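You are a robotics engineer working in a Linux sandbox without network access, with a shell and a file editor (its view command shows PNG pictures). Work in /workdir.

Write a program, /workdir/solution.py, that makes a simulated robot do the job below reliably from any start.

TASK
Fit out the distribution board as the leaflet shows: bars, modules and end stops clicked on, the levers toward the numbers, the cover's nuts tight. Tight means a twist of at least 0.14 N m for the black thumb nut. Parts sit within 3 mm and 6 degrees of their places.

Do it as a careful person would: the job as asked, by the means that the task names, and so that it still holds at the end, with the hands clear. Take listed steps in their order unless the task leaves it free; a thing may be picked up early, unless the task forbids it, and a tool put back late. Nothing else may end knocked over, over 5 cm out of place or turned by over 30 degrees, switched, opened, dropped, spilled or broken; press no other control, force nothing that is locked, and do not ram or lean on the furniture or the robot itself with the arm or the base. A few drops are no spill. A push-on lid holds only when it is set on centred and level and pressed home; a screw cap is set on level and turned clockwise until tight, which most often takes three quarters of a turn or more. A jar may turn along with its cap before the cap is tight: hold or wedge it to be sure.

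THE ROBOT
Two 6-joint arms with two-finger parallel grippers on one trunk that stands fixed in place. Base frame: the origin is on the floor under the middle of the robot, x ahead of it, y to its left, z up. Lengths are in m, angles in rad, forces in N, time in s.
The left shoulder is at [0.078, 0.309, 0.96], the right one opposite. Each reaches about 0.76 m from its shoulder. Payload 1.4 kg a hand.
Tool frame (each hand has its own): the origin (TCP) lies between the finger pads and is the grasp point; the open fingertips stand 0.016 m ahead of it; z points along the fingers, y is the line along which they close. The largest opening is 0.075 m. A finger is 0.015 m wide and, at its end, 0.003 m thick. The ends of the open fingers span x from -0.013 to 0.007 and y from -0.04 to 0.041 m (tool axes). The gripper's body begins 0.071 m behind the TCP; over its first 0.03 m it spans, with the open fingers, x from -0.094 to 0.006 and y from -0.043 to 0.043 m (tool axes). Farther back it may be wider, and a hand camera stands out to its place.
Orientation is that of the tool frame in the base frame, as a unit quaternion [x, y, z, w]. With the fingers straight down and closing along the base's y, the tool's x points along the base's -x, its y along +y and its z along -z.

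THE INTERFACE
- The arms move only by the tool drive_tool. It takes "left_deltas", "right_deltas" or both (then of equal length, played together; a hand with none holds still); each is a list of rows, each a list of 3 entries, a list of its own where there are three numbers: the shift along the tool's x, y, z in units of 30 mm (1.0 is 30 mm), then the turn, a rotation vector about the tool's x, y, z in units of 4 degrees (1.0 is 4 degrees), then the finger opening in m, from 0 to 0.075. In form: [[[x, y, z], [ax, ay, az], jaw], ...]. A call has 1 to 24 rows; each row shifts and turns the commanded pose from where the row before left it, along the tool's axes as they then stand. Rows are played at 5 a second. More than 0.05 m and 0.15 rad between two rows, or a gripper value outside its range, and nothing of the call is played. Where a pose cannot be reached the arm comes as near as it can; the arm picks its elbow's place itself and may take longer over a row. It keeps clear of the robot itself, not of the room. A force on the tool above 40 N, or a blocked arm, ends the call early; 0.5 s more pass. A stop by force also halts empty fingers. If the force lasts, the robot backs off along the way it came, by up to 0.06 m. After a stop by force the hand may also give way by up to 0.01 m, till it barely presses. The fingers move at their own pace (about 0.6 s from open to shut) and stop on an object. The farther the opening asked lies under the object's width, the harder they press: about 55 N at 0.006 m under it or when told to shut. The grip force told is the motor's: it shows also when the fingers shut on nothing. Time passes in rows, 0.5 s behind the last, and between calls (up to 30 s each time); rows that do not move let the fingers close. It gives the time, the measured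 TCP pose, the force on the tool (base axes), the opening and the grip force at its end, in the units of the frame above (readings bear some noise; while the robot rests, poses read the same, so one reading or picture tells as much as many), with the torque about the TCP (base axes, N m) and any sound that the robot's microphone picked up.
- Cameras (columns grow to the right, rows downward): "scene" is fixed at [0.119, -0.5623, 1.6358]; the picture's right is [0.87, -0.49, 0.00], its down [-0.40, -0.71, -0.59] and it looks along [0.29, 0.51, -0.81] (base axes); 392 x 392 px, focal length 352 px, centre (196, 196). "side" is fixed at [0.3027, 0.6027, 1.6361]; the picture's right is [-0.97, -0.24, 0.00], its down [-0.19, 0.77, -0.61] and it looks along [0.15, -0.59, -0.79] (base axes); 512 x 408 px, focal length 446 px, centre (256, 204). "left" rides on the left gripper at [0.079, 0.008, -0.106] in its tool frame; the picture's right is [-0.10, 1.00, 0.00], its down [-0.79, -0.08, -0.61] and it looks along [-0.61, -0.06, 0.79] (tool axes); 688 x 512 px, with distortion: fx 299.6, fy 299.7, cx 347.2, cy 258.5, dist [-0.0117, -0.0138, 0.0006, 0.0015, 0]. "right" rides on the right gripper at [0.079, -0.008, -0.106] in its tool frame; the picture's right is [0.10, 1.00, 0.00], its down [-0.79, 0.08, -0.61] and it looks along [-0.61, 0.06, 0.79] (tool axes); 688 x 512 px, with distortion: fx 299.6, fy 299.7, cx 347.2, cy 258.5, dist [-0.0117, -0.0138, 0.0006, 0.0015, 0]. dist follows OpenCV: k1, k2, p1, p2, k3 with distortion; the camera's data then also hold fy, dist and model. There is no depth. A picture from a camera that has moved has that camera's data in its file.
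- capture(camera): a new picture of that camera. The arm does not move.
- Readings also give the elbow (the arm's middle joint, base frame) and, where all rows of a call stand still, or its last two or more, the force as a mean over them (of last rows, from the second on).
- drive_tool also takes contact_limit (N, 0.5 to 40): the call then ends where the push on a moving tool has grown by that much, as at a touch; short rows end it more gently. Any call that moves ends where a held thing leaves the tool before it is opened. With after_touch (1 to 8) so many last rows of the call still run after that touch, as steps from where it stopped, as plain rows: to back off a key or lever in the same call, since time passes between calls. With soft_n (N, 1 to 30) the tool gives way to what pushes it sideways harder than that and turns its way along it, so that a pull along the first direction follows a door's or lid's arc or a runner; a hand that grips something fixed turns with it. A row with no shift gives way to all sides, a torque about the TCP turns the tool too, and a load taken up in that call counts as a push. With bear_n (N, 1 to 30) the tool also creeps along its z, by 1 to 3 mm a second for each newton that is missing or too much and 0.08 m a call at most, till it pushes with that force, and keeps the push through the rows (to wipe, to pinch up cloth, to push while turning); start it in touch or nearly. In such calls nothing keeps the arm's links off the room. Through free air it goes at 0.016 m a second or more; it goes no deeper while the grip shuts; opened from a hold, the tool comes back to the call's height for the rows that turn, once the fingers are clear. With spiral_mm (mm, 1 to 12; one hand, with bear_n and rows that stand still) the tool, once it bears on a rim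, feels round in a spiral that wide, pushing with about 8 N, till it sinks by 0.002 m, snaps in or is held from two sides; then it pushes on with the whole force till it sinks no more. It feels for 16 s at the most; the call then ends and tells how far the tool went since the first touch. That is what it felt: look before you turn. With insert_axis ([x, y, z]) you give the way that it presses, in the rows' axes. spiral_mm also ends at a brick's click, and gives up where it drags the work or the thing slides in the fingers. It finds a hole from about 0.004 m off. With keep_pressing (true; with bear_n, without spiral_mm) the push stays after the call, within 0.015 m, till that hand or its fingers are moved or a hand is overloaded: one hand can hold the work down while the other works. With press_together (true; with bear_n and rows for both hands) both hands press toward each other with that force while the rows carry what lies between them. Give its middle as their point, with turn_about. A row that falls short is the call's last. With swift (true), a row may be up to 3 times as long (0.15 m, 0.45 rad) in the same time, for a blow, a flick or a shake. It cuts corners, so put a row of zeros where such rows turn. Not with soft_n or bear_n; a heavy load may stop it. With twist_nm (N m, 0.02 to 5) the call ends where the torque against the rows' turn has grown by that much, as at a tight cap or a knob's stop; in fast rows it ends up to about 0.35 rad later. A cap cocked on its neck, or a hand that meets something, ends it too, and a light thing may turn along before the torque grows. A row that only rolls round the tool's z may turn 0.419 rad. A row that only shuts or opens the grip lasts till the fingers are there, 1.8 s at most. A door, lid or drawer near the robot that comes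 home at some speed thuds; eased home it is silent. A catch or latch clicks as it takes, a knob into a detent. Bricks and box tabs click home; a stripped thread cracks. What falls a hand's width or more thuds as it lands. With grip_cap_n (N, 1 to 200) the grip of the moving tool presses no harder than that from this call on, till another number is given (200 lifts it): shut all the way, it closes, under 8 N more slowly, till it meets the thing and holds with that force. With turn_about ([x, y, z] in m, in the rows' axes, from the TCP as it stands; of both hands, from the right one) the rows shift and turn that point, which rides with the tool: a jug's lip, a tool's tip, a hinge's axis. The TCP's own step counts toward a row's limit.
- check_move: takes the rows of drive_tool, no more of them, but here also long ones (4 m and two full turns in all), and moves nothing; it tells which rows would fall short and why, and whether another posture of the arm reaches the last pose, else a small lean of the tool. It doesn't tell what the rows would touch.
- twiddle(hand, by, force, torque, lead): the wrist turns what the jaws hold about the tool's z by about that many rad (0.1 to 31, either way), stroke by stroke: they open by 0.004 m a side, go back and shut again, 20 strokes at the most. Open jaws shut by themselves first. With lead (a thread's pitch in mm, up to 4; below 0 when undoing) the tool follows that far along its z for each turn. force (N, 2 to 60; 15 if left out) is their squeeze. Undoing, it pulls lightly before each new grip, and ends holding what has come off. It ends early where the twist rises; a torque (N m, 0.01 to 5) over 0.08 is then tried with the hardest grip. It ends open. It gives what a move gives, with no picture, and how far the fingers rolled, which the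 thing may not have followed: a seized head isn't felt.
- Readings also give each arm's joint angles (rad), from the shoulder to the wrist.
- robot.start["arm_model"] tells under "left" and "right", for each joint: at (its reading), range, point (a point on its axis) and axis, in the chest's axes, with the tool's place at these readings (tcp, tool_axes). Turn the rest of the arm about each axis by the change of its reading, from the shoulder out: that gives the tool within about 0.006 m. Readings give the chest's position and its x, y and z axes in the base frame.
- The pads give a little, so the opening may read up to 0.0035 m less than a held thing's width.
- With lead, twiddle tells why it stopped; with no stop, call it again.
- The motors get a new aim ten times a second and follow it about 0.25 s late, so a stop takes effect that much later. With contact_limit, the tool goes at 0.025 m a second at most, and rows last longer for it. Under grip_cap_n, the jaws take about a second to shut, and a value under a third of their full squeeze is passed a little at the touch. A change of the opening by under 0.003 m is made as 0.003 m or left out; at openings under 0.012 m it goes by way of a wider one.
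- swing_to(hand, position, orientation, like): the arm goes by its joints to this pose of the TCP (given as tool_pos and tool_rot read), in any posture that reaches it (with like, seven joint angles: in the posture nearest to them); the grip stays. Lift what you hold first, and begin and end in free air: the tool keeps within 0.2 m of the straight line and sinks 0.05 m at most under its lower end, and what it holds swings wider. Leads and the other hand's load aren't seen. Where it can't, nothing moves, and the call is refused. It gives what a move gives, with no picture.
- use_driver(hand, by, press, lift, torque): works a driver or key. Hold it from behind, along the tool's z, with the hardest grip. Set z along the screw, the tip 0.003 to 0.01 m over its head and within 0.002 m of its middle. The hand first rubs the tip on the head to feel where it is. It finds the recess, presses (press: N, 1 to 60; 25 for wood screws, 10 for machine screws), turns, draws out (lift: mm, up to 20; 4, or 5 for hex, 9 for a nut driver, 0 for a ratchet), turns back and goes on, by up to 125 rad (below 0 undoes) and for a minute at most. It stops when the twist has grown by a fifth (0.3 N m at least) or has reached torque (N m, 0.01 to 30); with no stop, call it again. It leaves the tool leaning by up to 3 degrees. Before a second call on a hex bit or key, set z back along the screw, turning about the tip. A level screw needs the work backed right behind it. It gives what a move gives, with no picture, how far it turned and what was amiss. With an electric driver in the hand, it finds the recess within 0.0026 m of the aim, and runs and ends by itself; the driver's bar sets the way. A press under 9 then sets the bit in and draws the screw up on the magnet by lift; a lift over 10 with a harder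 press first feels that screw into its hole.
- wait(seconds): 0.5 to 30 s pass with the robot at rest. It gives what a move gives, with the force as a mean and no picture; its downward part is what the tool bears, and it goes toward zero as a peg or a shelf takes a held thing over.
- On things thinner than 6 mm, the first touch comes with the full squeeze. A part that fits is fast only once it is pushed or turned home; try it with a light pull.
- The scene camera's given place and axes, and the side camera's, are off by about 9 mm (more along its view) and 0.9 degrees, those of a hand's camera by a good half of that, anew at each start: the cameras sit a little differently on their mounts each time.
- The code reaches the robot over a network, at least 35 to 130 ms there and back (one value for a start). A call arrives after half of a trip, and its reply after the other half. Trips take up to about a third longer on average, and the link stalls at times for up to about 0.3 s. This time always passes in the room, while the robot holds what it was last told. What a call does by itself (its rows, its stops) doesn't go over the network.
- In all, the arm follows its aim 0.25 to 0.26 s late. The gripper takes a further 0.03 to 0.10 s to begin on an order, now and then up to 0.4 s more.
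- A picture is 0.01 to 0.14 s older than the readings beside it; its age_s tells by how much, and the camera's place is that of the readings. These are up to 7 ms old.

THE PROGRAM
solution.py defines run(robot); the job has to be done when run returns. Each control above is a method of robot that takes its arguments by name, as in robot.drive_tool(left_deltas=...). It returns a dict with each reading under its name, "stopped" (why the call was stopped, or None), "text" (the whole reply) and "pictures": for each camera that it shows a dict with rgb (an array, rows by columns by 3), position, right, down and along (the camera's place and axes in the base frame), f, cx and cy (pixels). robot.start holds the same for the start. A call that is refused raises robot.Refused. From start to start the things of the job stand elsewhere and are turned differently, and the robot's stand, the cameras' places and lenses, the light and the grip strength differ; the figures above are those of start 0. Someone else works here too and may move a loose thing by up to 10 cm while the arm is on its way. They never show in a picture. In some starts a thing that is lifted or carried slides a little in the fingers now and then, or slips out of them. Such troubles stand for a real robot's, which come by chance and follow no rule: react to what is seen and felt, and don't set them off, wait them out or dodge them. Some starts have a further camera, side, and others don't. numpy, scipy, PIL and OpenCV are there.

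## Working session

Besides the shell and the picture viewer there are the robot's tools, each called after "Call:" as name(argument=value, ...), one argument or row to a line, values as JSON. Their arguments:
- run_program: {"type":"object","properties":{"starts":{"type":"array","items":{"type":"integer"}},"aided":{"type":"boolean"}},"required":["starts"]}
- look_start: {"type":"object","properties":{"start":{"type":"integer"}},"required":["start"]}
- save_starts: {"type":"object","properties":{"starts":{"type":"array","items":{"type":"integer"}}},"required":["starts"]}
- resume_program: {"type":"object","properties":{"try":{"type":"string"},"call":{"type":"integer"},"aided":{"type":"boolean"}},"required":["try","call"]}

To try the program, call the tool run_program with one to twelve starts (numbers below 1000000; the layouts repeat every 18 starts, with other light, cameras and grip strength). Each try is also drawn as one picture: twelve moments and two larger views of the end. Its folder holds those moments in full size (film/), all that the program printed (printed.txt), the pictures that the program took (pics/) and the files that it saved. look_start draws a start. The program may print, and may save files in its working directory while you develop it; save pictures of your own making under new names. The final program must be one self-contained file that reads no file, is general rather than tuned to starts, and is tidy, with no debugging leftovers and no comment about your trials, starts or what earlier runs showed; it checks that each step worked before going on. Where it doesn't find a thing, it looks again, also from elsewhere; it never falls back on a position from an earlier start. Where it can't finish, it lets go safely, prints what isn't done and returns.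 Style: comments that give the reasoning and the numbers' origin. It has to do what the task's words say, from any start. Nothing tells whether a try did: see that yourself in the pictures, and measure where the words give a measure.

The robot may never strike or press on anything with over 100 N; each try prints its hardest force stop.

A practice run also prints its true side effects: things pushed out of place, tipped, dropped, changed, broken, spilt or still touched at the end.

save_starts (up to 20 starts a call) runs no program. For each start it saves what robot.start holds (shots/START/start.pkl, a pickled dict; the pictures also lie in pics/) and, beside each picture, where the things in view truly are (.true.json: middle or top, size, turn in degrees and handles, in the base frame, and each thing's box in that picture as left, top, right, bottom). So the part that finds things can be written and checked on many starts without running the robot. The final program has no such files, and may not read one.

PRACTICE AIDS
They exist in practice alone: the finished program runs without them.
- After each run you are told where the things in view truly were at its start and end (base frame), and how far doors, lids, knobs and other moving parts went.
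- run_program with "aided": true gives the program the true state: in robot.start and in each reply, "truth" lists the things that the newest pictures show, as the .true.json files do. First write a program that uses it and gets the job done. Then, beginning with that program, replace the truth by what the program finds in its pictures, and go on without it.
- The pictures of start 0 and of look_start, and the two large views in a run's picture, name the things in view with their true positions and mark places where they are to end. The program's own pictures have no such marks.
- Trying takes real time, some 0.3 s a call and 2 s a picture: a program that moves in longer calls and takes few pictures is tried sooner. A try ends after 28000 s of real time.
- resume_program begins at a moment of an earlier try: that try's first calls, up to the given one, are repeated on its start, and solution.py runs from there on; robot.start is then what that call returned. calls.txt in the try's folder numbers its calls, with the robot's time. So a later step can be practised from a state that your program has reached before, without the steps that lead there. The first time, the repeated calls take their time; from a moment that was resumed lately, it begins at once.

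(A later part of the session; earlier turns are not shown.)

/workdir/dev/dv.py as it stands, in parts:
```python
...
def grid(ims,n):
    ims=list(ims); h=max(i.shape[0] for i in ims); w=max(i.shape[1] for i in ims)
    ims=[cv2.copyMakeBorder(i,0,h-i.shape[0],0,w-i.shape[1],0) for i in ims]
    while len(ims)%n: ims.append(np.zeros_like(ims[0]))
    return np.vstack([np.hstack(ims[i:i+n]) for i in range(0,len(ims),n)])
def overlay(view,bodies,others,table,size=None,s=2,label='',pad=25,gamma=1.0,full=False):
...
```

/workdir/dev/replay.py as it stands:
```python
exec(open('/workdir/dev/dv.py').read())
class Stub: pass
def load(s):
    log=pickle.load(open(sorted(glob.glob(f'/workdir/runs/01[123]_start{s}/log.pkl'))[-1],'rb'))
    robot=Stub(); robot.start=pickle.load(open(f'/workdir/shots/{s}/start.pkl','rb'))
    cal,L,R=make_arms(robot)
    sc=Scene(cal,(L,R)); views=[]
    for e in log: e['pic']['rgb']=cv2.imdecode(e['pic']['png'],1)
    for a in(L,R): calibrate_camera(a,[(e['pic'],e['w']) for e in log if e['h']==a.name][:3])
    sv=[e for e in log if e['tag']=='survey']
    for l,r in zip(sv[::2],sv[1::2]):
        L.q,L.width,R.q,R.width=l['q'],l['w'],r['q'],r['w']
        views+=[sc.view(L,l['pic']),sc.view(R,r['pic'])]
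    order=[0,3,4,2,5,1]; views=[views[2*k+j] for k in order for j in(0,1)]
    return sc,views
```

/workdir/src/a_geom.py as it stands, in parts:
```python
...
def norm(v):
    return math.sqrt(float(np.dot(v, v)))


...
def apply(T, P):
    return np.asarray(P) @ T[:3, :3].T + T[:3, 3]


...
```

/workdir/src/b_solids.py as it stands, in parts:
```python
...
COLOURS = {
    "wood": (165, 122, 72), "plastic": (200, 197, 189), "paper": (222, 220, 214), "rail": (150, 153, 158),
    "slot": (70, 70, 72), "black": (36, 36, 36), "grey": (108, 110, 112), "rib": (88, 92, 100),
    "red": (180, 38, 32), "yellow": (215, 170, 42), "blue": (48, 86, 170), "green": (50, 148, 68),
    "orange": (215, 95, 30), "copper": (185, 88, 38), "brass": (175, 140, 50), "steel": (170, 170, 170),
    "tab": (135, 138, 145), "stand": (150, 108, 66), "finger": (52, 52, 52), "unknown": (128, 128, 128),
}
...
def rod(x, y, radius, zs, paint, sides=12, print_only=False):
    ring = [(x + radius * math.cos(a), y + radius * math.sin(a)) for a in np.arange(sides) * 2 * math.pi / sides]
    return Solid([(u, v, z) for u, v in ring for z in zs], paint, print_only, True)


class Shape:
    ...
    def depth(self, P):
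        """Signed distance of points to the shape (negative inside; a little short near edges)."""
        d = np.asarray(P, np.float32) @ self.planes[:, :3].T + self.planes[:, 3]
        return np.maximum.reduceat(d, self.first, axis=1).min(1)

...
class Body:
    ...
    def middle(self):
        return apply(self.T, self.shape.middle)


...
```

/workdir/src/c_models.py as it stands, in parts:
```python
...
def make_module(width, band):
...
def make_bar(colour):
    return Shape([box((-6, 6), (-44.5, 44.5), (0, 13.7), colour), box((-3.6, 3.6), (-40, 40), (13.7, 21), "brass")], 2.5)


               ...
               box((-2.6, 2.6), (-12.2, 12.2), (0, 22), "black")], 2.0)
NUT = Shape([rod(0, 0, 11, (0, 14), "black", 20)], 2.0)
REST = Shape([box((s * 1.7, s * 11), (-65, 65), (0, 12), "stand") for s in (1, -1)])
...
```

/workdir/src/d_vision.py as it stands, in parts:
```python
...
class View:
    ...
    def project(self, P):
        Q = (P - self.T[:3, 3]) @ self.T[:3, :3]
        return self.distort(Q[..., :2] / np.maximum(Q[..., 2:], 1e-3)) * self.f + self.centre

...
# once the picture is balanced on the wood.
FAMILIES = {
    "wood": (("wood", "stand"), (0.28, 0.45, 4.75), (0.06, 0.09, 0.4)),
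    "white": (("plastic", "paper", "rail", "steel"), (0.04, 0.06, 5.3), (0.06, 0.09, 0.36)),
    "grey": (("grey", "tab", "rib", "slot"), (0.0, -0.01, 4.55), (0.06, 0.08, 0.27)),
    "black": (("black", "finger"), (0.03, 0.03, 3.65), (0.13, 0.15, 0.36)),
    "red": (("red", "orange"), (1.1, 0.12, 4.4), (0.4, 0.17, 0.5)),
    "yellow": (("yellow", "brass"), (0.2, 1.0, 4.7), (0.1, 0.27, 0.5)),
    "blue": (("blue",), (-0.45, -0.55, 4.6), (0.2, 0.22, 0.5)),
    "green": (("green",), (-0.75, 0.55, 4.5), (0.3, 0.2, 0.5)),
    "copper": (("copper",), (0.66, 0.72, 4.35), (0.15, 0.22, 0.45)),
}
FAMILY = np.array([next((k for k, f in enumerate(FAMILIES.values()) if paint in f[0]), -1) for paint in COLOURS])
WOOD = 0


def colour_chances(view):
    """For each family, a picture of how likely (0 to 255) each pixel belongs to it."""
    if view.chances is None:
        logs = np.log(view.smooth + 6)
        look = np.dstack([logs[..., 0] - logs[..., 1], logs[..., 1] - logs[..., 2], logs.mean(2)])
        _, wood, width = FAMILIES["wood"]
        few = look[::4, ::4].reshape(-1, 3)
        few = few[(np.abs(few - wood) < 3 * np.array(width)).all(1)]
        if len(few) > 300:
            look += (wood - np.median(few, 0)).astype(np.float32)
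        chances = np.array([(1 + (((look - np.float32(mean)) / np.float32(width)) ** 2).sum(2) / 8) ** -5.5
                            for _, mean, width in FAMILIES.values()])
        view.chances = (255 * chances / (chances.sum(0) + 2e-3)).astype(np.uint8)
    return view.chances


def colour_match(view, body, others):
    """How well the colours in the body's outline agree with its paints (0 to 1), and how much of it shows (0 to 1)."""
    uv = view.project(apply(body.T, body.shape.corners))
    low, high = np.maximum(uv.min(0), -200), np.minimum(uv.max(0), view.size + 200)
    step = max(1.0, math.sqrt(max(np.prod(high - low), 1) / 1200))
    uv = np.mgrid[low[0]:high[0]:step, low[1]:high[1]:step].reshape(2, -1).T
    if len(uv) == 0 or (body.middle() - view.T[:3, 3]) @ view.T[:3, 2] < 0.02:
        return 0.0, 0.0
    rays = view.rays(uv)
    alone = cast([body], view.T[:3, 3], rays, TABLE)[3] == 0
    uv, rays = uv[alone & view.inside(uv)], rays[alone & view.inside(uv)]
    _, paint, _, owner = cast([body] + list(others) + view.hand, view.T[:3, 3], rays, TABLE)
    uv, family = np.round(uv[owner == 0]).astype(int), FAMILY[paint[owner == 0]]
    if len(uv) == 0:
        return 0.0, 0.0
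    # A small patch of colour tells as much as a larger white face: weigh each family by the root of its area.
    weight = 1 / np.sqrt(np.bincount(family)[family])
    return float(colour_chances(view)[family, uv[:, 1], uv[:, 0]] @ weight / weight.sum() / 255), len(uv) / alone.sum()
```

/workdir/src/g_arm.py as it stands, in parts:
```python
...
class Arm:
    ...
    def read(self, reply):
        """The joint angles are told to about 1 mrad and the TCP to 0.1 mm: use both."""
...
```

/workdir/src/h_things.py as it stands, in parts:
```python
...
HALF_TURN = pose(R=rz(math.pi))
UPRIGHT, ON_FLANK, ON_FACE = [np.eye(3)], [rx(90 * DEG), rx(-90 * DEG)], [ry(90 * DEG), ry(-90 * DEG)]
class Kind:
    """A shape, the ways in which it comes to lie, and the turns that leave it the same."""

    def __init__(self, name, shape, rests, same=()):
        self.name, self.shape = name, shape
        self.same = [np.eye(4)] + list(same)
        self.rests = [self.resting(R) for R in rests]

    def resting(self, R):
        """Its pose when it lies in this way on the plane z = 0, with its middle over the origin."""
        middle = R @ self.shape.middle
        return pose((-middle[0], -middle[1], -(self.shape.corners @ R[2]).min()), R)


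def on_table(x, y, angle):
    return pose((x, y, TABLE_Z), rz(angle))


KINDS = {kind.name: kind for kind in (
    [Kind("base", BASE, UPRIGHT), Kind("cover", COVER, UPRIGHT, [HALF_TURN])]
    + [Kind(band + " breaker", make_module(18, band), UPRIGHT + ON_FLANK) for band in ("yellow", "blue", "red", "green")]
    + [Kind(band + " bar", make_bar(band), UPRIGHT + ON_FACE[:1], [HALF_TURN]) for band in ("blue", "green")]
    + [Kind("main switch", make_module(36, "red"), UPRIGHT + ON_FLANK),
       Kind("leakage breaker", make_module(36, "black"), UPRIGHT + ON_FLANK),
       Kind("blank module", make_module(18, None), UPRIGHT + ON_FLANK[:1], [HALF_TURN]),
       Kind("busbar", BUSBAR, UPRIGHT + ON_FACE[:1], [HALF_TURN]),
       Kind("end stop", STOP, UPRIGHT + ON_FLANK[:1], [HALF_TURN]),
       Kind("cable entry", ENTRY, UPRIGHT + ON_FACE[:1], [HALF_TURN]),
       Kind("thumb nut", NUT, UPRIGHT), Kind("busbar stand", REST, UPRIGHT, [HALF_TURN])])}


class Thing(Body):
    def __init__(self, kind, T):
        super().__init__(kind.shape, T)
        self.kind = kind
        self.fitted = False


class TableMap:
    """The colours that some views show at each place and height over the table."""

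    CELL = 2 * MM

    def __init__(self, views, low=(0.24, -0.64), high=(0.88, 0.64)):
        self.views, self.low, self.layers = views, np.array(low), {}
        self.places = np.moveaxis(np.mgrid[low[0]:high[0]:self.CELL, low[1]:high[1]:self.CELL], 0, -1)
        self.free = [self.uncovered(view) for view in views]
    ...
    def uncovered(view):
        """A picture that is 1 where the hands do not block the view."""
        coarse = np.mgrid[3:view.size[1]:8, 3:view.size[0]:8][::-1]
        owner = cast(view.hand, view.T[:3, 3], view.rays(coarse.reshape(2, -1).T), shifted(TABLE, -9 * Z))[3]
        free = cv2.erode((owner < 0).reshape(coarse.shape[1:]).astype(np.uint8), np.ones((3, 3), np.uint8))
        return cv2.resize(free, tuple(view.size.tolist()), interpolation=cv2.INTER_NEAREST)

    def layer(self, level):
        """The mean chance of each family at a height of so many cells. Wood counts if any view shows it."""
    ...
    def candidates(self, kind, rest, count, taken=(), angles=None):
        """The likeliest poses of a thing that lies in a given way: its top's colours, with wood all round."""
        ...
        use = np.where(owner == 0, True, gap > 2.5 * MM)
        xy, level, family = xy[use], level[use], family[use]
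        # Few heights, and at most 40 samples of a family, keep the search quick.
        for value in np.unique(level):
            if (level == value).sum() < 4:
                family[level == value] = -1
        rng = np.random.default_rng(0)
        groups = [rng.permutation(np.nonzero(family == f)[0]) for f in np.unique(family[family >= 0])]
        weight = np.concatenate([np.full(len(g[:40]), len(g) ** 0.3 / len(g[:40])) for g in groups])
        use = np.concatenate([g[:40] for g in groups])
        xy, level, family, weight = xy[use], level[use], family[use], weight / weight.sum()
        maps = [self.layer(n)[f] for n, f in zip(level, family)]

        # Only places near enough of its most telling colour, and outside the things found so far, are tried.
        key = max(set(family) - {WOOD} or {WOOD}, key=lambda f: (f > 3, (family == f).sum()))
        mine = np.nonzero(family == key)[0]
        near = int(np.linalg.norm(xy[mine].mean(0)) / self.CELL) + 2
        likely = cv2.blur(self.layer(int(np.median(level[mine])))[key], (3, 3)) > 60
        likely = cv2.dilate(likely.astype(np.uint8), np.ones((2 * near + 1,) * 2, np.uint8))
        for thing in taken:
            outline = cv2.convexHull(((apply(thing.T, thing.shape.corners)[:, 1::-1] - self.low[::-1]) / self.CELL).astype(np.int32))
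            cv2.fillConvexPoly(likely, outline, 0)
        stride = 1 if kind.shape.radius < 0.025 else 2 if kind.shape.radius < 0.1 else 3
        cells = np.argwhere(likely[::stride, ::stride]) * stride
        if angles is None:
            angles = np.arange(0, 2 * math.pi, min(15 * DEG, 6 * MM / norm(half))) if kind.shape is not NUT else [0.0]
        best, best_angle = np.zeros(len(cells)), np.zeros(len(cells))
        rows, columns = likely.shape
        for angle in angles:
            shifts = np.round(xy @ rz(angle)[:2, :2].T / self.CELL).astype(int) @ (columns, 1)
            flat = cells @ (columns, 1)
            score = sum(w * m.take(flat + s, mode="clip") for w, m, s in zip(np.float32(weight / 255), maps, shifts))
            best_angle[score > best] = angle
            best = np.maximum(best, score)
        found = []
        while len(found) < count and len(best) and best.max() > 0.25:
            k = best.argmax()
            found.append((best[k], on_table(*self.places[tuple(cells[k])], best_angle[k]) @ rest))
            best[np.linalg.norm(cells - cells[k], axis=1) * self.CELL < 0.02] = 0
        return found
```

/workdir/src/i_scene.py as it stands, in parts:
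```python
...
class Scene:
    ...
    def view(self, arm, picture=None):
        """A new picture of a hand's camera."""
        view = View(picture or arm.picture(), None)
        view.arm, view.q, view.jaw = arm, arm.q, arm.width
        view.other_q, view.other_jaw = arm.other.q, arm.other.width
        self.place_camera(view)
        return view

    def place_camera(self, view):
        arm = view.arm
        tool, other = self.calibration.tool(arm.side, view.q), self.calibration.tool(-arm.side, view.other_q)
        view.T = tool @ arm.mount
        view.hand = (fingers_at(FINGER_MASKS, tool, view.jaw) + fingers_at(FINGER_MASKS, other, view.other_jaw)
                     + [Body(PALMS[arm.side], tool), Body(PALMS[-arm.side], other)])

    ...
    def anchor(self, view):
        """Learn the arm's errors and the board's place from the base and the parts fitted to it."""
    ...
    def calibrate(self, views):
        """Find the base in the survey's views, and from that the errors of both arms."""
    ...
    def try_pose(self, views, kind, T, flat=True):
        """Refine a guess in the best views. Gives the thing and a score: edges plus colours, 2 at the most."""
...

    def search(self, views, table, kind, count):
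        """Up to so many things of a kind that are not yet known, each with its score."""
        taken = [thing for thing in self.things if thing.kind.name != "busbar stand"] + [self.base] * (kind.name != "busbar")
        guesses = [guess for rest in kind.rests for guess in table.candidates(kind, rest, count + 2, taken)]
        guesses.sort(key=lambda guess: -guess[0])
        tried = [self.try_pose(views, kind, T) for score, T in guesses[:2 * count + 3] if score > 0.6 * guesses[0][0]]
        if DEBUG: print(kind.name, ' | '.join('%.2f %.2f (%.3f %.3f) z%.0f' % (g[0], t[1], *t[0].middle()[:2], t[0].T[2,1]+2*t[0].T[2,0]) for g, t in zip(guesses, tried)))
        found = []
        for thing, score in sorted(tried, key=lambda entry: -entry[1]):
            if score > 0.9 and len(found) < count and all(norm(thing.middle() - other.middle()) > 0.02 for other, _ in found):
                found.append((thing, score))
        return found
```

View /workdir/tmp/a.png

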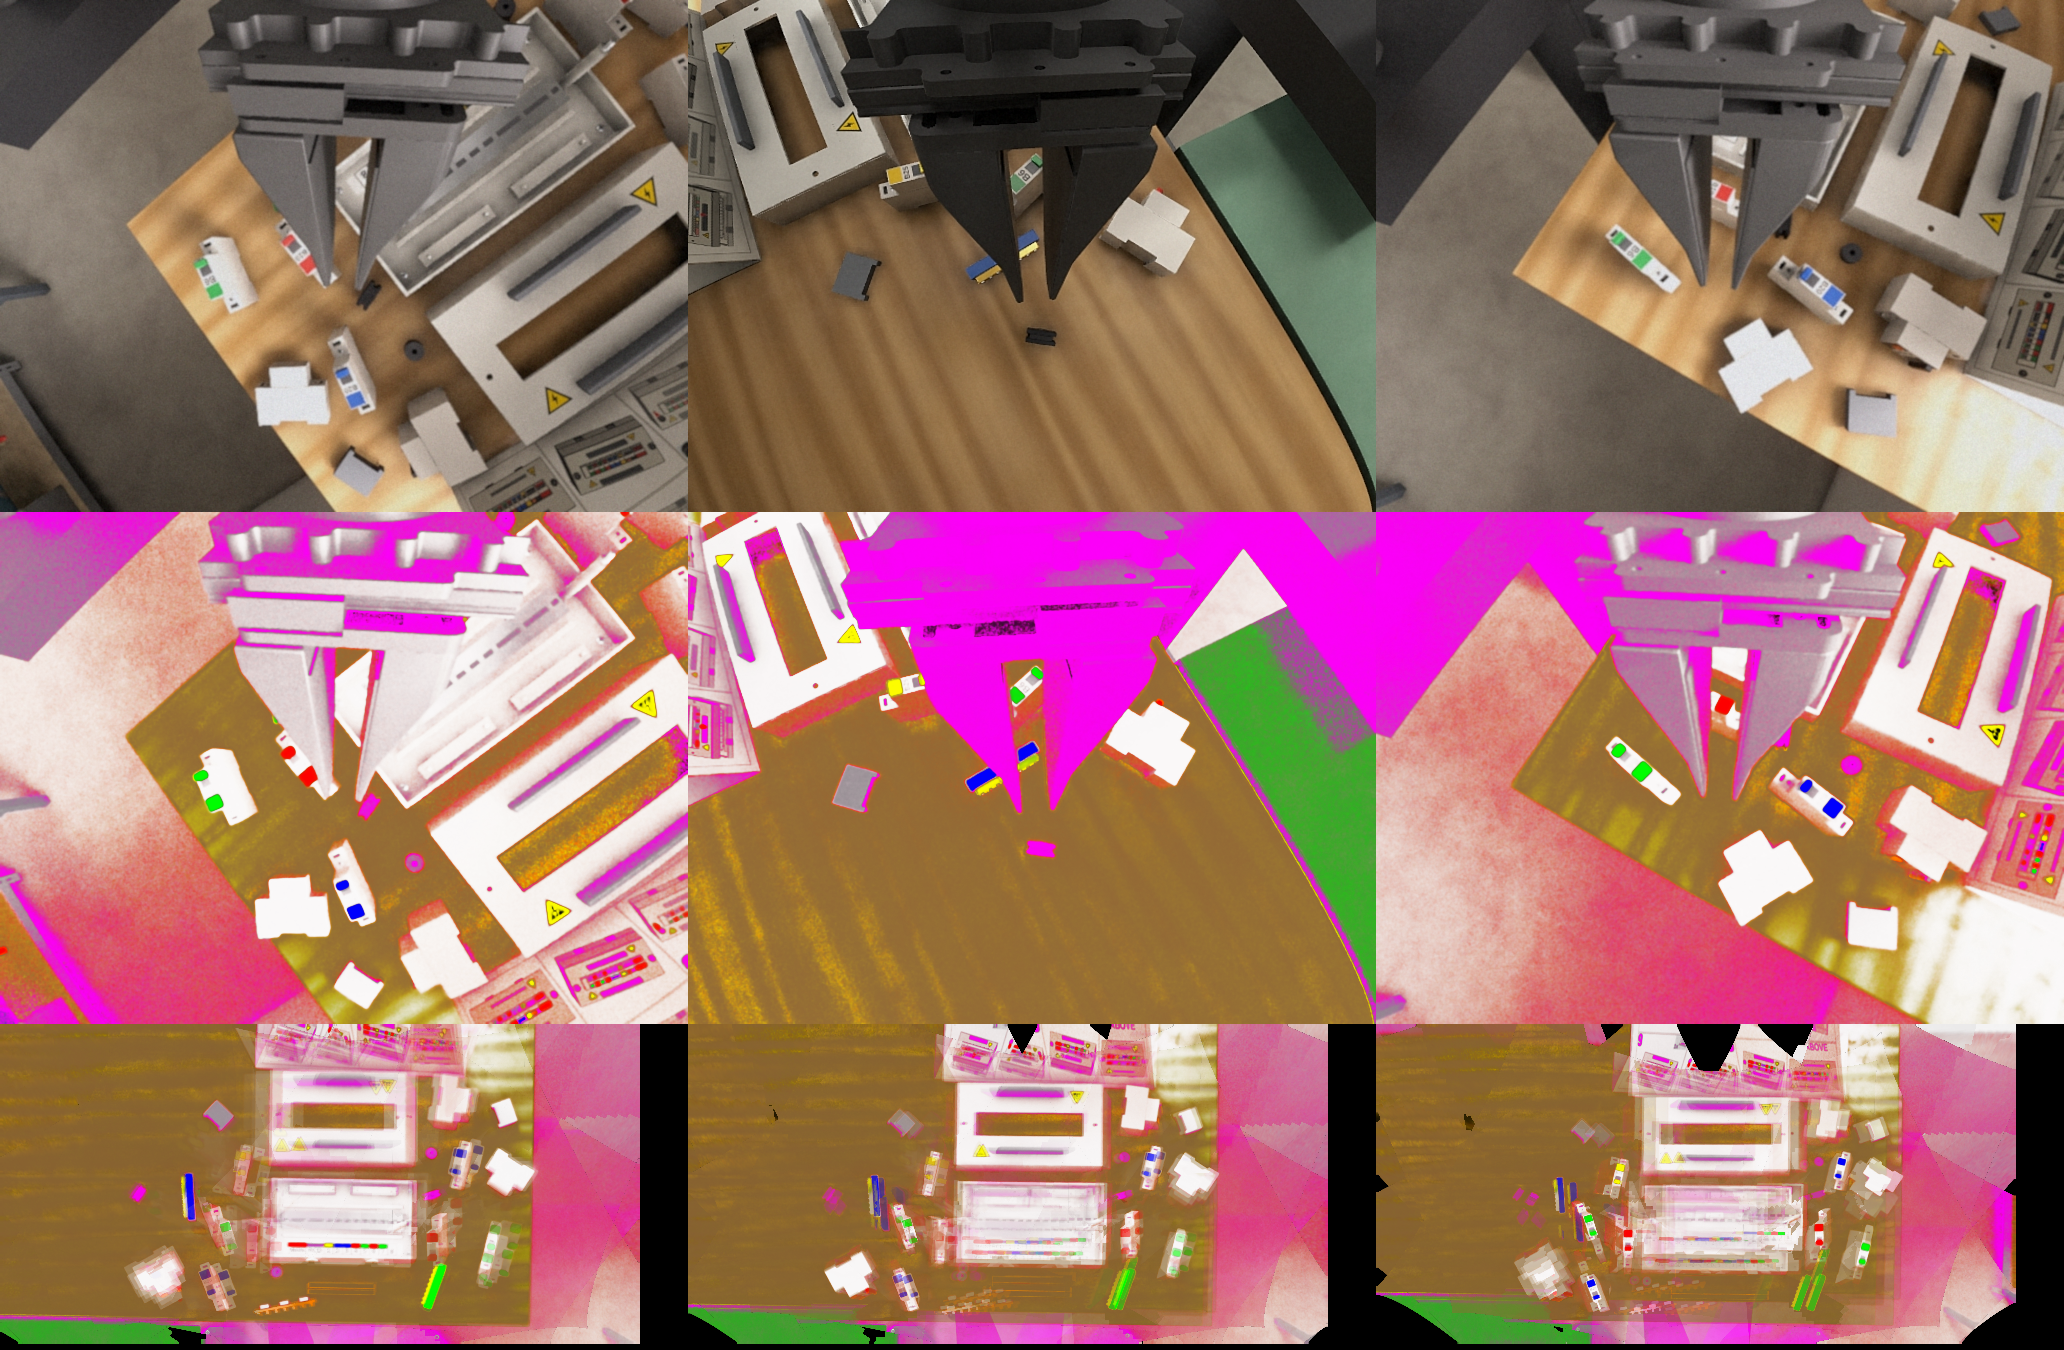

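```bash
cd /workdir && python - <<'E'
s=open('src/d_vision.py').read()
a=s.index("FAMILIES = {"); b=s.index("def colour_match")
s=s[:a]+'''FAMILIES = {
    "wood": (("wood", "stand"), (0.28, 0.45, 4.75), (0.06, 0.09, 0.35)),
    "white": (("plastic", "paper", "rail", "steel"), (0.06, 0.09, 5.2), (0.07, 0.1, 0.4)),
    "grey": (("grey", "tab", "rib", "slot"), (0.0, -0.01, 4.6), (0.06, 0.08, 0.3)),
    "black": (("black", "finger"), (0.05, 0.05, 3.65), (0.12, 0.14, 0.36)),
    "red": (("red", "orange"), (1.0, 0.12, 4.5), (0.3, 0.15, 0.4)),
    "yellow": (("yellow", "brass"), (0.2, 1.0, 4.7), (0.1, 0.25, 0.5)),
    "blue": (("blue",), (-0.42, -0.5, 4.6), (0.18, 0.2, 0.5)),
    "green": (("green",), (-0.7, 0.5, 4.5), (0.28, 0.2, 0.5)),
    "copper": (("copper",), (0.64, 0.7, 4.35), (0.14, 0.2, 0.45)),
}
FAMILY = np.array([next((k for k, f in enumerate(FAMILIES.values()) if paint in f[0]), -1) for paint in COLOURS])
WOOD, WHITE, GREY, BLACK = range(4)


def colour_chances(view):
    """For each family, a picture of how well (0 to 255) each pixel suits it."""
    if view.chances is None:
        logs = np.log(view.smooth + 6)
        look = np.dstack([logs[..., 0] - logs[..., 1], logs[..., 1] - logs[..., 2], logs.mean(2)])
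        _, wood, width = FAMILIES["wood"]
        few = np.ascontiguousarray(look[::4, ::4])
        wooden = (np.abs(few - wood) < (0.18, 0.22, 1.2)).all(2)
        if wooden.sum() > 300:
            usual = np.median(few[wooden], 0)
            # The light falls unevenly: the wood round about tells how bright it is at each place.
            share = cv2.GaussianBlur(wooden.astype(np.float32), (0, 0), 7)
            light = cv2.GaussianBlur((few[..., 2] - usual[2]) * wooden, (0, 0), 7) / (share + 0.03)
            look += (wood - usual).astype(np.float32)
            look[..., 2] -= 0.8 * cv2.resize(light, tuple(view.size.tolist()))
        chances = np.array([(1 + (((look - np.float32(mean)) / np.float32(width)) ** 2).sum(2) / 12) ** -7.5
                            * np.float32(2e-3 / np.prod(width)) for _, mean, width in FAMILIES.values()])
        chances /= chances.sum(0) + 1e-4
        # White, grey and black differ only in brightness, which shade and sheen confuse.
        white, grey, black = chances[[WHITE, GREY, BLACK]]
        chances[[WHITE, GREY, BLACK]] = white + 0.7 * grey, grey + 0.5 * white + 0.3 * black, black + 0.3 * grey
        view.chances = (255 * chances).astype(np.uint8)
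    return view.chances


'''+s[b:]
open('src/d_vision.py','w').write(s)
s=open('src/h_things.py').read()
a=s.index("        weight = np.concatenate([np.full(len(g[:40])"); b=s.index("        # Only places near")
s=s[:a]+'''        weights = np.array([len(group) ** 0.3 for group in groups])
        groups = [group[:40] for group in groups]

'''+s[b:]
s=s.replace('''key = max(set(family) - {WOOD} or {WOOD}, key=lambda f: (f > 3, (family == f).sum()))''','''key = max(set(family) - {WOOD, -1}, key=lambda f: (f > BLACK, (family == f).sum()))''')
s=s.replace('''            flat = cells @ (columns, 1)
            score = sum(w * m.take(flat + s, mode="clip") for w, m, s in zip(np.float32(weight / 255), maps, shifts))
''','''            # A product over the families: each of them has to be there.
            score = np.ones(len(cells))
            for group, weight in zip(groups, weights / weights.sum()):
                total = sum(self.layer(level[i])[family[i]].take(flat + shifts[i], mode="clip").astype(np.uint16) for i in group)
                score *= (0.02 + total / (255 * len(group))) ** weight
''').replace("        rows, columns = likely.shape\n","        columns = likely.shape[1]\n        flat = cells @ (columns, 1)\n")
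s=s.replace('''    """A shape, the ways in which it comes to lie, and the turns that leave it the same."""

    def __init__(self, name, shape, rests, same=()):
        self.name, self.shape = name, shape
''','''    """A shape, how many there are, the ways in which it comes to lie, and the turns that leave it the same."""

    def __init__(self, name, count, shape, rests, same=()):
        self.name, self.count, self.shape = name, count, shape
''')
a=s.index("KINDS = {"); b=s.index("class Thing")
s=s[:a]+'''KINDS = {kind.name: kind for kind in (
    [Kind("base", 1, BASE, UPRIGHT), Kind("cover", 1, COVER, UPRIGHT, [HALF_TURN])]
    + [Kind(band + " breaker", BANDS[2:].count(band), make_module(18, band), UPRIGHT + ON_FLANK)
       for band in ("yellow", "blue", "red", "green")]
    + [Kind(band + " bar", 1, make_bar(band), UPRIGHT + ON_FACE[:1], [HALF_TURN]) for band in ("blue", "green")]
    + [Kind("main switch", 1, make_module(36, "red"), UPRIGHT + ON_FLANK),
       Kind("leakage breaker", 1, make_module(36, "black"), UPRIGHT + ON_FLANK),
       Kind("blank module", 1, make_module(18, None), UPRIGHT + ON_FLANK[:1], [HALF_TURN]),
       Kind("busbar", 1, BUSBAR, UPRIGHT + ON_FACE[:1], [HALF_TURN]),
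       Kind("end stop", 2, STOP, UPRIGHT + ON_FLANK[:1], [HALF_TURN]),
       Kind("cable entry", 2, ENTRY, UPRIGHT + ON_FACE[:1], [HALF_TURN]),
       Kind("thumb nut", 2, NUT, UPRIGHT), Kind("busbar stand", 1, REST, UPRIGHT, [HALF_TURN])])}


'''+s[b:]
open('src/h_things.py','w').write(s)
s=open('src/i_scene.py').read()
s=s[:s.index("    def search(self")]+'''    def missing(self, kind):
        return kind.count - sum(thing.kind is kind for thing in self.things)

    def search(self, views, table, kinds, least, rests=slice(None)):
        """Add the missing things of some kinds. Kinds that look alike compete for each place."""
        taken, tried = [thing for thing in self.things if thing.kind.name != "busbar stand"], []
        for kind in kinds:
            for rest in kind.rests[rests] if self.missing(kind) else ():
                guesses = table.candidates(kind, rest, self.missing(kind) + 2, taken + [self.base] * (kind.name != "busbar"))
                new = [self.try_pose(views, kind, T) for score, T in guesses if score > 0.7 * guesses[0][0]]
                if DEBUG: print(kind.name, int(round(rest[2,1]+2*rest[2,0])), ' | '.join('%.2f %.2f (%.3f %.3f)' % (g[0], t[1], *t[0].middle()[:2]) for g, t in zip(guesses, new)))
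                tried += new
        for thing, score in sorted(tried, key=lambda entry: -entry[1]):
            if score > least and self.missing(thing.kind) and all(clearance([thing], [other]) > -4 * MM for other in self.things):
                self.things.append(thing)
                thing.score = score

    def find_things(self, views):
        table = TableMap(views)
        self.search(views, table, [KINDS["cover"]], 1.0)
        self.search(views, table, [KINDS[band + " breaker"] for band in ("yellow", "blue", "red", "green")], 1.0, slice(1))
        for names in (("blue bar", "green bar", "busbar"), ("main switch", "leakage breaker", "blank module"),
                      ("end stop", "cable entry", "thumb nut")):
            self.search(views, table, [KINDS[name] for name in names], 0.9)
'''
open('src/i_scene.py','w').write(s)
s=open('src/b_solids.py').read()
s+='''

def clearance(bodies, obstacles, enough=0.03):
    """The least gap between two sets of bodies, negative where they overlap; larger gaps than `enough` read as that."""
    least = enough
    for a in bodies:
        for b in obstacles:
            if norm(a.middle() - b.middle()) - a.shape.radius - b.shape.radius < least:
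                relative = inv(b.T) @ a.T
                # Two convex solids that overlap have an edge of one inside the other.
                for points, shape in ((apply(relative, a.shape.points), b.shape), (apply(inv(relative), b.shape.points), a.shape)):
                    margin = max(least, 0.0)
                    points = points[((points > shape.low - margin) & (points < shape.high + margin)).all(1)]
                    if len(points):
                        least = min(least, float(shape.depth(points).min()))
    return least
'''
open('src/b_solids.py','w').write(s)
E
cat > tmp/t.py <<'E'
exec(open('dev/replay.py').read())
DEBUG=len(sys.argv)==2
for s in map(int,sys.argv[1:]):
    sc,views=load(s); sc.calibrate(views); t=time.time()
    for v in views: sc.place_camera(v); sc.anchor(v)
    sc.find_things(views)
    print(s,'%.0fs'%(time.time()-t),' '.join('%s%s:%.2f'%(x.kind.name[:2]+x.kind.name[-3:],'' if x.T[2,2]>.9 else '_',x.score) for x in sc.things),'MISSING',[k.name for k in KINDS.values() if sc.missing(k) and k.name not in('base','busbar stand')])
    ims=[overlay(v,sc.things,[sc.base],TABLE,s=1,full=True) for v in [views[k] for k in(0,1,6,7,10,11)]]
    cv2.imwrite(f'tmp/det{s}.png',grid(ims,3))
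E
python tmp/t.py 0
```

```text
cover 0 0.53 0.66 (0.720 -0.142) | 0.44 0.65 (0.738 -0.130) | 0.43 0.60 (0.612 0.038)
yellow breaker 0 0.61 1.54 (0.578 0.153) | 0.51 0.68 (0.716 -0.124) | 0.46 0.66 (0.724 -0.144)
blue breaker 0 0.70 1.67 (0.347 0.203) | 0.64 1.65 (0.590 -0.289) | 0.51 0.62 (0.320 0.196)
red breaker 0 0.68 1.51 (0.445 0.135) | 0.66 1.62 (0.457 -0.247) | 0.49 0.66 (0.456 0.120)
green breaker 0 0.68 1.62 (0.476 0.209) | 0.64 1.61 (0.419 -0.337) | 0.48 0.29 (0.312 0.544)
blue bar 0 0.43 0.77 (0.536 0.268) | 0.38 0.58 (0.560 0.272) | 0.36 0.59 (0.516 0.264)
blue bar -2 0.63 1.48 (0.533 0.263) | 0.58 1.03 (0.553 0.264) | 0.53 1.03 (0.518 0.262)
green bar 0 0.57 1.02 (0.362 -0.224) | 0.50 0.80 (0.340 -0.216) | 0.48 0.84 (0.383 -0.232)
green bar -2 0.89 1.79 (0.355 -0.227) | 0.78 1.38 (0.337 -0.221) | 0.73 1.43 (0.371 -0.233)
busbar 0 0.44 0.62 (0.320 0.073) | 0.41 0.59 (0.312 0.084) | 0.38 0.48 (0.324 0.032)
busbar -2 0.68 1.24 (0.314 0.070) | 0.57 0.79 (0.321 0.034) | 0.55 0.94 (0.308 0.105)
main switch 0 0.52 0.57 (0.448 0.144) | 0.49 0.55 (0.456 -0.236) | 0.47 0.44 (0.444 0.120)
main switch 1 0.96 1.52 (0.371 0.312) | 0.96 1.43 (0.711 -0.270) | 0.91 0.73 (0.692 -0.264)
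main switch -1 0.98 1.65 (0.370 0.312) | 0.94 0.79 (0.732 0.068) | 0.93 1.51 (0.711 -0.270)
leakage breaker 0 0.57 0.50 (0.708 -0.032) | 0.57 0.58 (0.712 -0.012) | 0.57 0.52 (0.708 -0.052)
leakage breaker 1 0.96 1.51 (0.371 0.312) | 0.96 1.46 (0.711 -0.270) | 0.91 0.76 (0.692 -0.264)
leakage breaker -1 0.98 1.54 (0.370 0.312) | 0.94 0.83 (0.732 0.068) | 0.93 1.24 (0.710 -0.270)
blank module 0 0.99 0.60 (0.704 0.004) | 0.99 0.58 (0.704 -0.024) | 0.99 0.60 (0.704 -0.056)
blank module 1 0.96 1.41 (0.375 0.315) | 0.94 1.28 (0.723 -0.260) | 0.92 1.75 (0.575 -0.373)
end stop 0 0.85 0.96 (0.676 0.208) | 0.82 0.67 (0.680 -0.356) | 0.73 0.86 (0.784 0.104) | 0.73 0.40 (0.672 0.188)
end stop 1 0.91 1.74 (0.696 0.202) | 0.76 1.17 (0.702 -0.374) | 0.74 1.25 (0.698 0.198) | 0.69 0.71 (0.704 0.184)
cable entry 0 0.83 1.34 (0.538 0.359) | 0.79 1.43 (0.537 -0.226) | 0.70 1.01 (0.664 -0.432) | 0.70 0.53 (0.304 0.544)
cable entry -2 0.86 1.16 (0.538 0.358) | 0.74 1.04 (0.536 -0.225) | 0.65 1.04 (0.658 -0.440) | 0.62 0.97 (0.678 -0.442)
thumb nut 0 0.90 1.15 (0.544 0.357) | 0.78 0.98 (0.536 -0.229) | 0.69 1.16 (0.382 0.086)
0 14s blker:1.67 blker:1.65 reker:1.62 grker:1.62 grker:1.61 yeker:1.54 reker:1.51 grbar_:1.79 blbar_:1.48 bubar_:1.24 blule_:1.75 match_:1.65 leker_:1.54 entop_:1.74 catry:1.43 catry:1.34 entop_:1.25 thnut:1.16 thnut:0.98 MISSING ['cover']
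```

```bash
cd /workdir && python - <<'E'
s=open('src/h_things.py').read()
s=s.replace('''        near = int(np.linalg.norm(xy[mine].mean(0)) / self.CELL) + 2
''','''        near = int(np.linalg.norm(xy[mine], axis=1).min() / self.CELL) + 3
''')
s=s.replace('''            outline = cv2.convexHull(((apply(thing.T, thing.shape.corners)[:, 1::-1] - self.low[::-1]) / self.CELL).astype(np.int32))
            cv2.fillConvexPoly(likely, outline, 0)
''','''            cv2.fillConvexPoly(likely, ((footprint(thing) - self.low) / self.CELL).astype(np.int32)[:, ::-1], 0)
''')
a=s.index("        if angles is None:")
s=s[:a]+'''        if angles is None:
            whole = 2 * math.pi / (len(kind.same) if rest[2, 2] > 0.9 else 1)
            angles = np.arange(0, whole, min(15 * DEG, 6 * MM / norm(half))) if kind.shape is not NUT else np.zeros(1)
        columns = likely.shape[1]
        flat, scores = cells @ (columns, 1), np.ones((len(angles), len(cells)), np.float32)
        for angle, score in zip(angles, scores):
            shifts = np.round(xy @ rz(angle)[:2, :2].T / self.CELL).astype(int) @ (columns, 1)
            # A product over the families: each of them has to be there.
            for group, weight in zip(groups, weights / weights.sum()):
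                total = sum(self.layer(level[i])[family[i]].take(flat + shifts[i], mode="clip").astype(np.uint16) for i in group)
                score *= (0.02 + total / (255 * len(group))) ** weight
        found = []
        for _ in range(count if len(cells) else 0):
            here = np.linalg.norm(cells - cells[scores.max(0).argmax()], axis=1) * self.CELL < max(0.02, half.min())
            local, best = scores[:, here], scores.max()
            # A nearly square thing may suit a place at several angles.
            for _ in range(3):
                a, k = np.unravel_index(local.argmax(), local.shape)
                if local[a, k] > max(0.25, 0.88 * best):
                    found.append((local[a, k], on_table(*self.places[tuple(cells[here][k])], angles[a]) @ rest))
                local[np.cos(angles - angles[a]) > 0.6] = 0
            scores[:, here] = 0
        return found
'''
s=s.replace('''class TableMap:''','''def footprint(body):
    return cv2.convexHull(apply(body.T, body.shape.corners)[:, :2].astype(np.float32))[:, 0]


def overlap(a, b):
    """The share of the smaller footprint that lies in the other."""
    a, b = footprint(a) / MM, footprint(b) / MM
    return cv2.intersectConvexConvex(a, b)[0] / min(cv2.contourArea(a), cv2.contourArea(b))


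class TableMap:''')
open('src/h_things.py','w').write(s)
s=open('src/i_scene.py').read()
s=s.replace("all(clearance([thing], [other]) > -4 * MM for other in self.things)","all(overlap(thing, other) < 0.3 for other in self.things)")
s=s.replace("score > 0.7 * guesses[0][0]]","score > 0.55 * guesses[0][0]]")
s=s.replace('''        for names in (("blue bar", "green bar", "busbar"), ("main switch", "leakage breaker", "blank module"),
                      ("end stop", "cable entry", "thumb nut")):
''','''        for names in (("blue bar", "green bar", "busbar"), ("main switch", "leakage breaker", "blank module"),
                      ("end stop", "cable entry", "thumb nut")):
''')
open('src/i_scene.py','w').write(s)
s=open('src/b_solids.py').read()
s=s.replace('"tab": (135','"charcoal": (60, 60, 62), "tab": (135')
open('src/b_solids.py','w').write(s)
s=open('src/c_models.py').read()
s=s.replace('rod(0, 0, 11, (0, 14), "black", 20)','rod(0, 0, 11, (0, 14), "charcoal", 20)')
open('src/c_models.py','w').write(s)
s=open('src/d_vision.py').read()
s=s.replace('("black", "finger")','("black", "charcoal", "finger")').replace("black + 0.3 * grey","black + 0.5 * grey")
open('src/d_vision.py','w').write(s)
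E
(python tmp/t.py 0 2 4 6 8 > tmp/o1 & python tmp/t.py 1 3 5 7 9 > tmp/o2; wait; cat tmp/o1 tmp/o2)
```

```text
0 25s cover:1.74 blker:1.68 blker:1.65 reker:1.63 grker:1.62 grker:1.62 yeker:1.55 reker:1.52 grbar_:1.80 blbar_:1.47 bubar_:1.24 blule_:1.75 match_:1.66 leker_:1.57 entop_:1.74 catry:1.55 catry:1.39 entop_:1.37 thnut:1.24 thnut:1.14 MISSING []
2 29s cover:1.76 grker:1.70 reker:1.64 blker:1.62 reker:1.56 yeker:1.49 blker:1.45 grker:1.43 grbar_:1.61 blbar_:1.56 bubar_:1.28 blule:1.78 match_:1.69 leker_:1.55 entop_:1.73 entop_:1.54 catry:1.50 catry:1.38 thnut:1.27 thnut:1.17 MISSING []
4 25s cover:1.68 reker:1.54 grker:1.53 yeker:1.52 grker:1.49 blker:1.48 blker:1.42 reker:1.33 grbar_:1.62 blbar_:1.17 bubar_:1.08 match_:1.51 leker_:1.44 blule_:1.11 entop_:1.75 entop_:1.57 catry:1.43 catry:1.35 thnut:1.14 thnut:1.11 MISSING []
6 28s cover:1.76 blker:1.59 reker:1.58 reker:1.56 blker:1.55 yeker:1.50 grker:1.49 grker:1.45 grbar_:1.74 blbar_:1.64 bubar_:1.22 blule_:1.78 match_:1.70 leker_:1.55 entop_:1.74 entop_:1.61 catry:1.55 catry:1.34 thnut:1.30 MISSING ['thumb nut']
8 26s cover:1.80 blker:1.72 reker:1.69 blker:1.63 yeker:1.63 reker:1.62 grker:1.58 grker:1.55 grbar_:1.73 blbar_:1.60 bubar_:1.32 match_:1.89 blule_:1.87 leker_:1.79 entop_:1.72 entop_:1.59 catry:1.54 thnut:1.31 catry:1.28 thnut:1.18 MISSING []
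1 26s cover:1.33 grker:1.69 yeker:1.61 reker:1.56 blker:1.54 grker:1.50 blker:1.49 reker:1.47 blbar_:1.39 bubar_:1.25 grbar:1.17 match_:1.82 blule_:1.79 leker_:1.51 entop_:1.68 entop_:1.56 catry:1.37 catry:1.35 thnut:1.26 thnut:1.12 MISSING []
3 25s cover:1.69 grker:1.58 grker:1.56 reker:1.54 blker:1.53 yeker:1.52 reker:1.51 blker:1.51 bubar_:1.53 grbar_:1.52 blbar_:1.52 blule_:1.73 match_:1.73 leker_:1.34 entop_:1.69 entop_:1.59 catry:1.47 catry:1.45 thnut:1.35 thnut:1.23 MISSING []
5 26s cover:1.73 grker:1.60 reker:1.54 blker:1.52 reker:1.48 yeker:1.46 blker:1.40 grker:1.39 grbar_:1.47 blbar_:1.45 bubar_:1.31 leker_:1.71 blule:1.70 match_:1.56 entop_:1.68 entop_:1.54 catry:1.53 catry:1.30 thnut:1.10 thnut:1.01 MISSING []
7 26s cover:1.74 grker:1.73 reker:1.65 blker:1.65 blker:1.64 grker:1.54 yeker:1.53 reker:1.48 grbar_:1.73 blbar_:1.65 bubar:1.26 blule_:1.87 match_:1.79 leker_:1.65 entop_:1.68 entop_:1.53 catry:1.48 catry:1.36 thnut:1.29 thnut:1.22 MISSING []
9 30s cover:1.74 blker:1.72 grker:1.72 reker:1.56 reker:1.52 blker:1.49 yeker:1.46 grker:1.43 grbar_:1.73 blbar_:1.57 bubar_:1.02 match_:1.79 blule_:1.78 leker_:1.64 entop_:1.70 entop_:1.61 catry:1.55 catry:1.40 thnut:1.33 thnut:1.19 MISSING []
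```

```bash
cd /workdir && python - <<'E'
import json
d=json.load(open('shots/4/pics/000_scene.true.json')); print(d['things'][0]); print(d['things'][13])
E
cat > tmp/t3.py <<'E'
exec(open('dev/dv.py').read())
a=cv2.imread('tmp/det1.png'); b=cv2.imread('tmp/det4.png'); c=cv2.imread('tmp/det6.png')
cv2.imwrite('tmp/a.png',grid([a[:512,688:1376],b[:512,:688],b[:512,688:1376],b[512:,:688],c[:512,688:1376],c[512:,:688]],3))
E
python tmp/t3.py
```

```text
{'name': 'black cable entry', 'centre': [0.463, 0.163, 0.751], 'size': [0.032, 0.014, 0.022], 'yaw': -124.0, 'tilt': 0, 'foot_top_z': [0.74, 0.762]}
{'name': 'plain blank module', 'centre': [0.483, -0.27, 0.775], 'size': [0.018, 0.085, 0.07], 'yaw': -97.0, 'tilt': 0, 'foot_top_z': [0.74, 0.81], 'box': [192, 239, 230, 275]}
```

View /workdir/tmp/a.png

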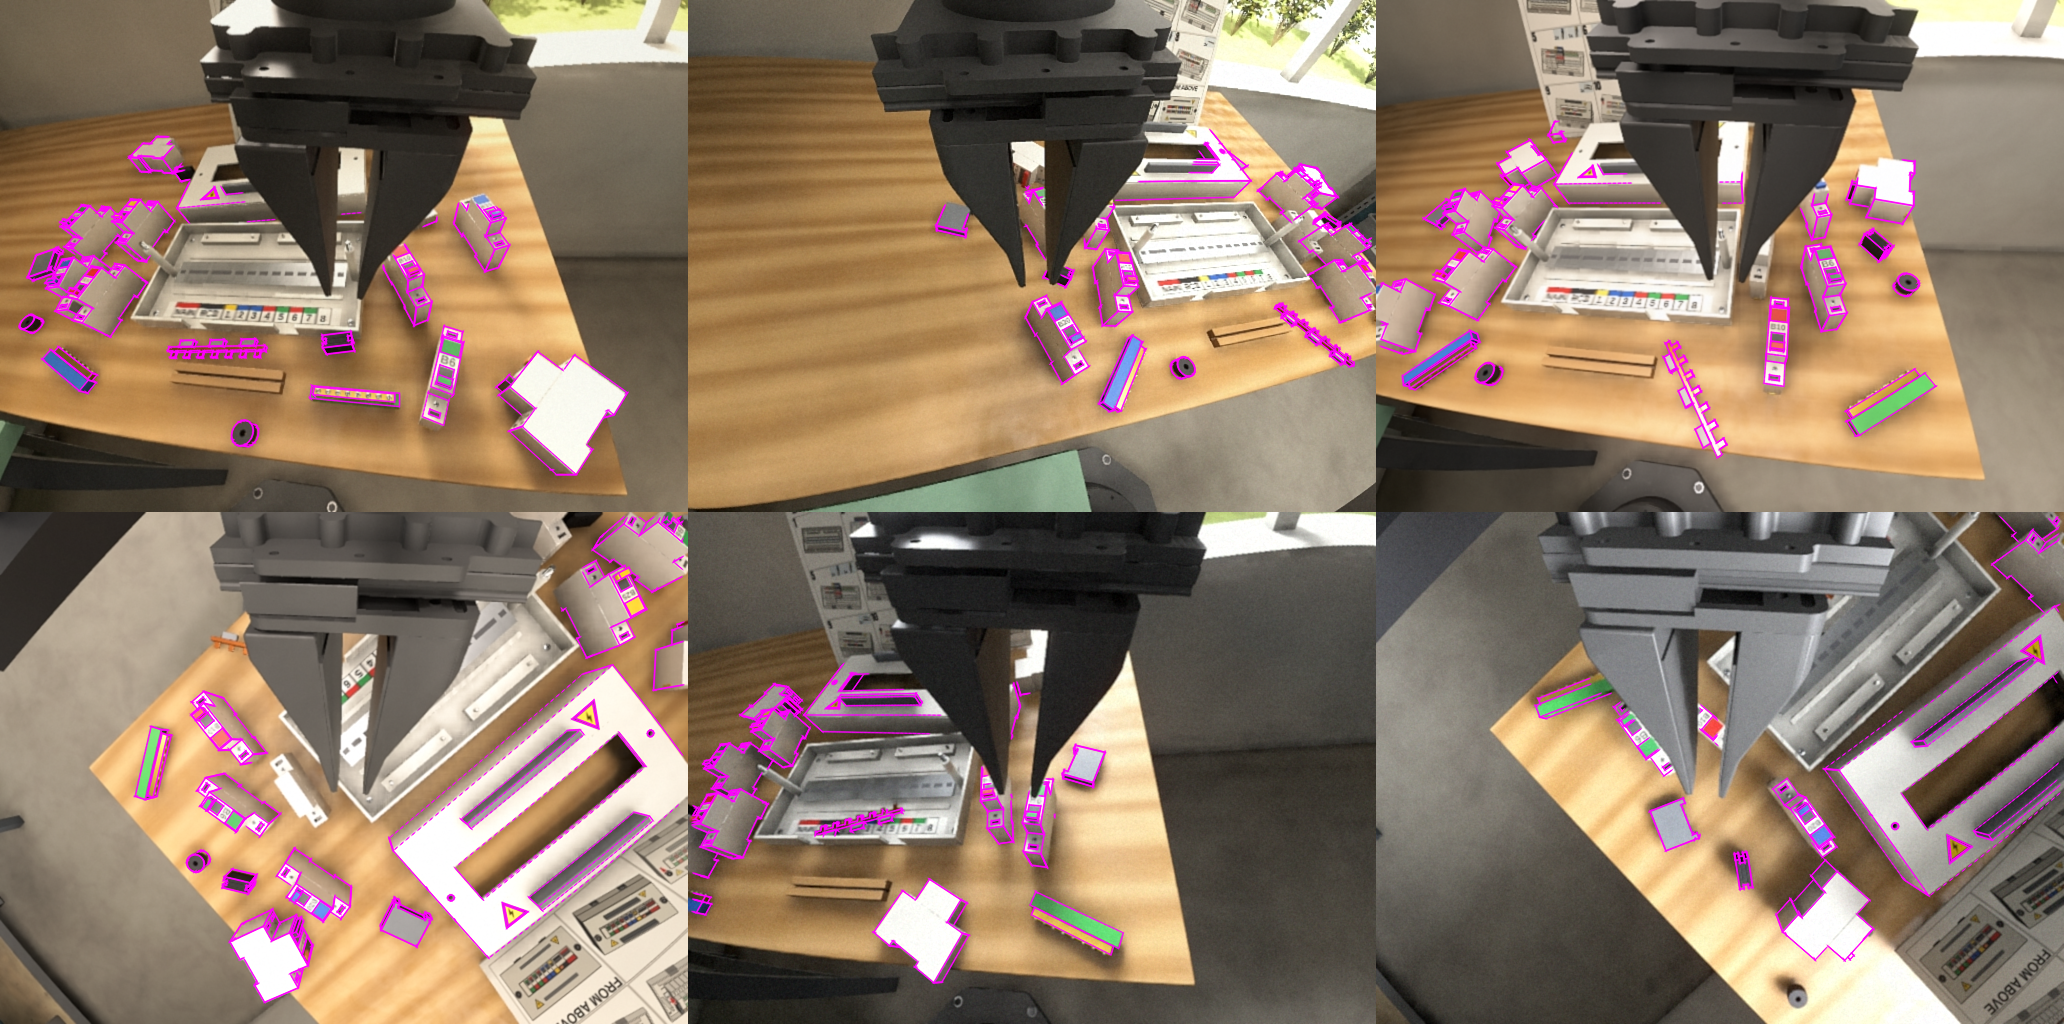

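```bash
cd /workdir && cat > tmp/t2.py <<'E'
exec(open('dev/replay.py').read())
ims=[]
for s in (0,1,2,3,4,6,7,9):
    sc,views=load(s); sc.calibrate(views)
    for v in views: sc.place_camera(v); sc.anchor(v)
    res=2.5; xs=np.arange(450,-280,-res); ys=np.arange(620,-560,-res)
    P=apply(sc.base.T,np.stack(np.broadcast_arrays(xs[:,None],ys[None,:],3.),-1)*MM); st=[]
    for v in views:
        uv=v.project(P).astype('f4'); ray=P-v.T[:3,3]; ok=(cv2.remap(TableMap.uncovered(v),uv,None,cv2.INTER_NEAREST)>0)&(ray@v.T[:3,2]>0.5*np.linalg.norm(ray,axis=2))
        im=cv2.remap(v.rgb,uv,None,cv2.INTER_LINEAR).astype('f4'); w=ok*(ray[...,2]/np.linalg.norm(ray,axis=2))**8; st.append((im*w[...,None],w))
    im=(sum(a for a,b in st)/(sum(b for a,b in st)[...,None]+1e-9)).astype('u1')[...,::-1].copy()
    for x in range(-200,450,100):
        for y in range(-500,650,100): cv2.circle(im,(int((620-y)/res),int((450-x)/res)),2 if x or y else 4,(255,0,255),-1)
    cv2.putText(im,str(s),(5,20),0,.7,(255,255,255),2); ims.append(im)
cv2.imwrite('tmp/a.png',grid(ims,4))
E
python tmp/t2.py
```

```text
(no output)
```

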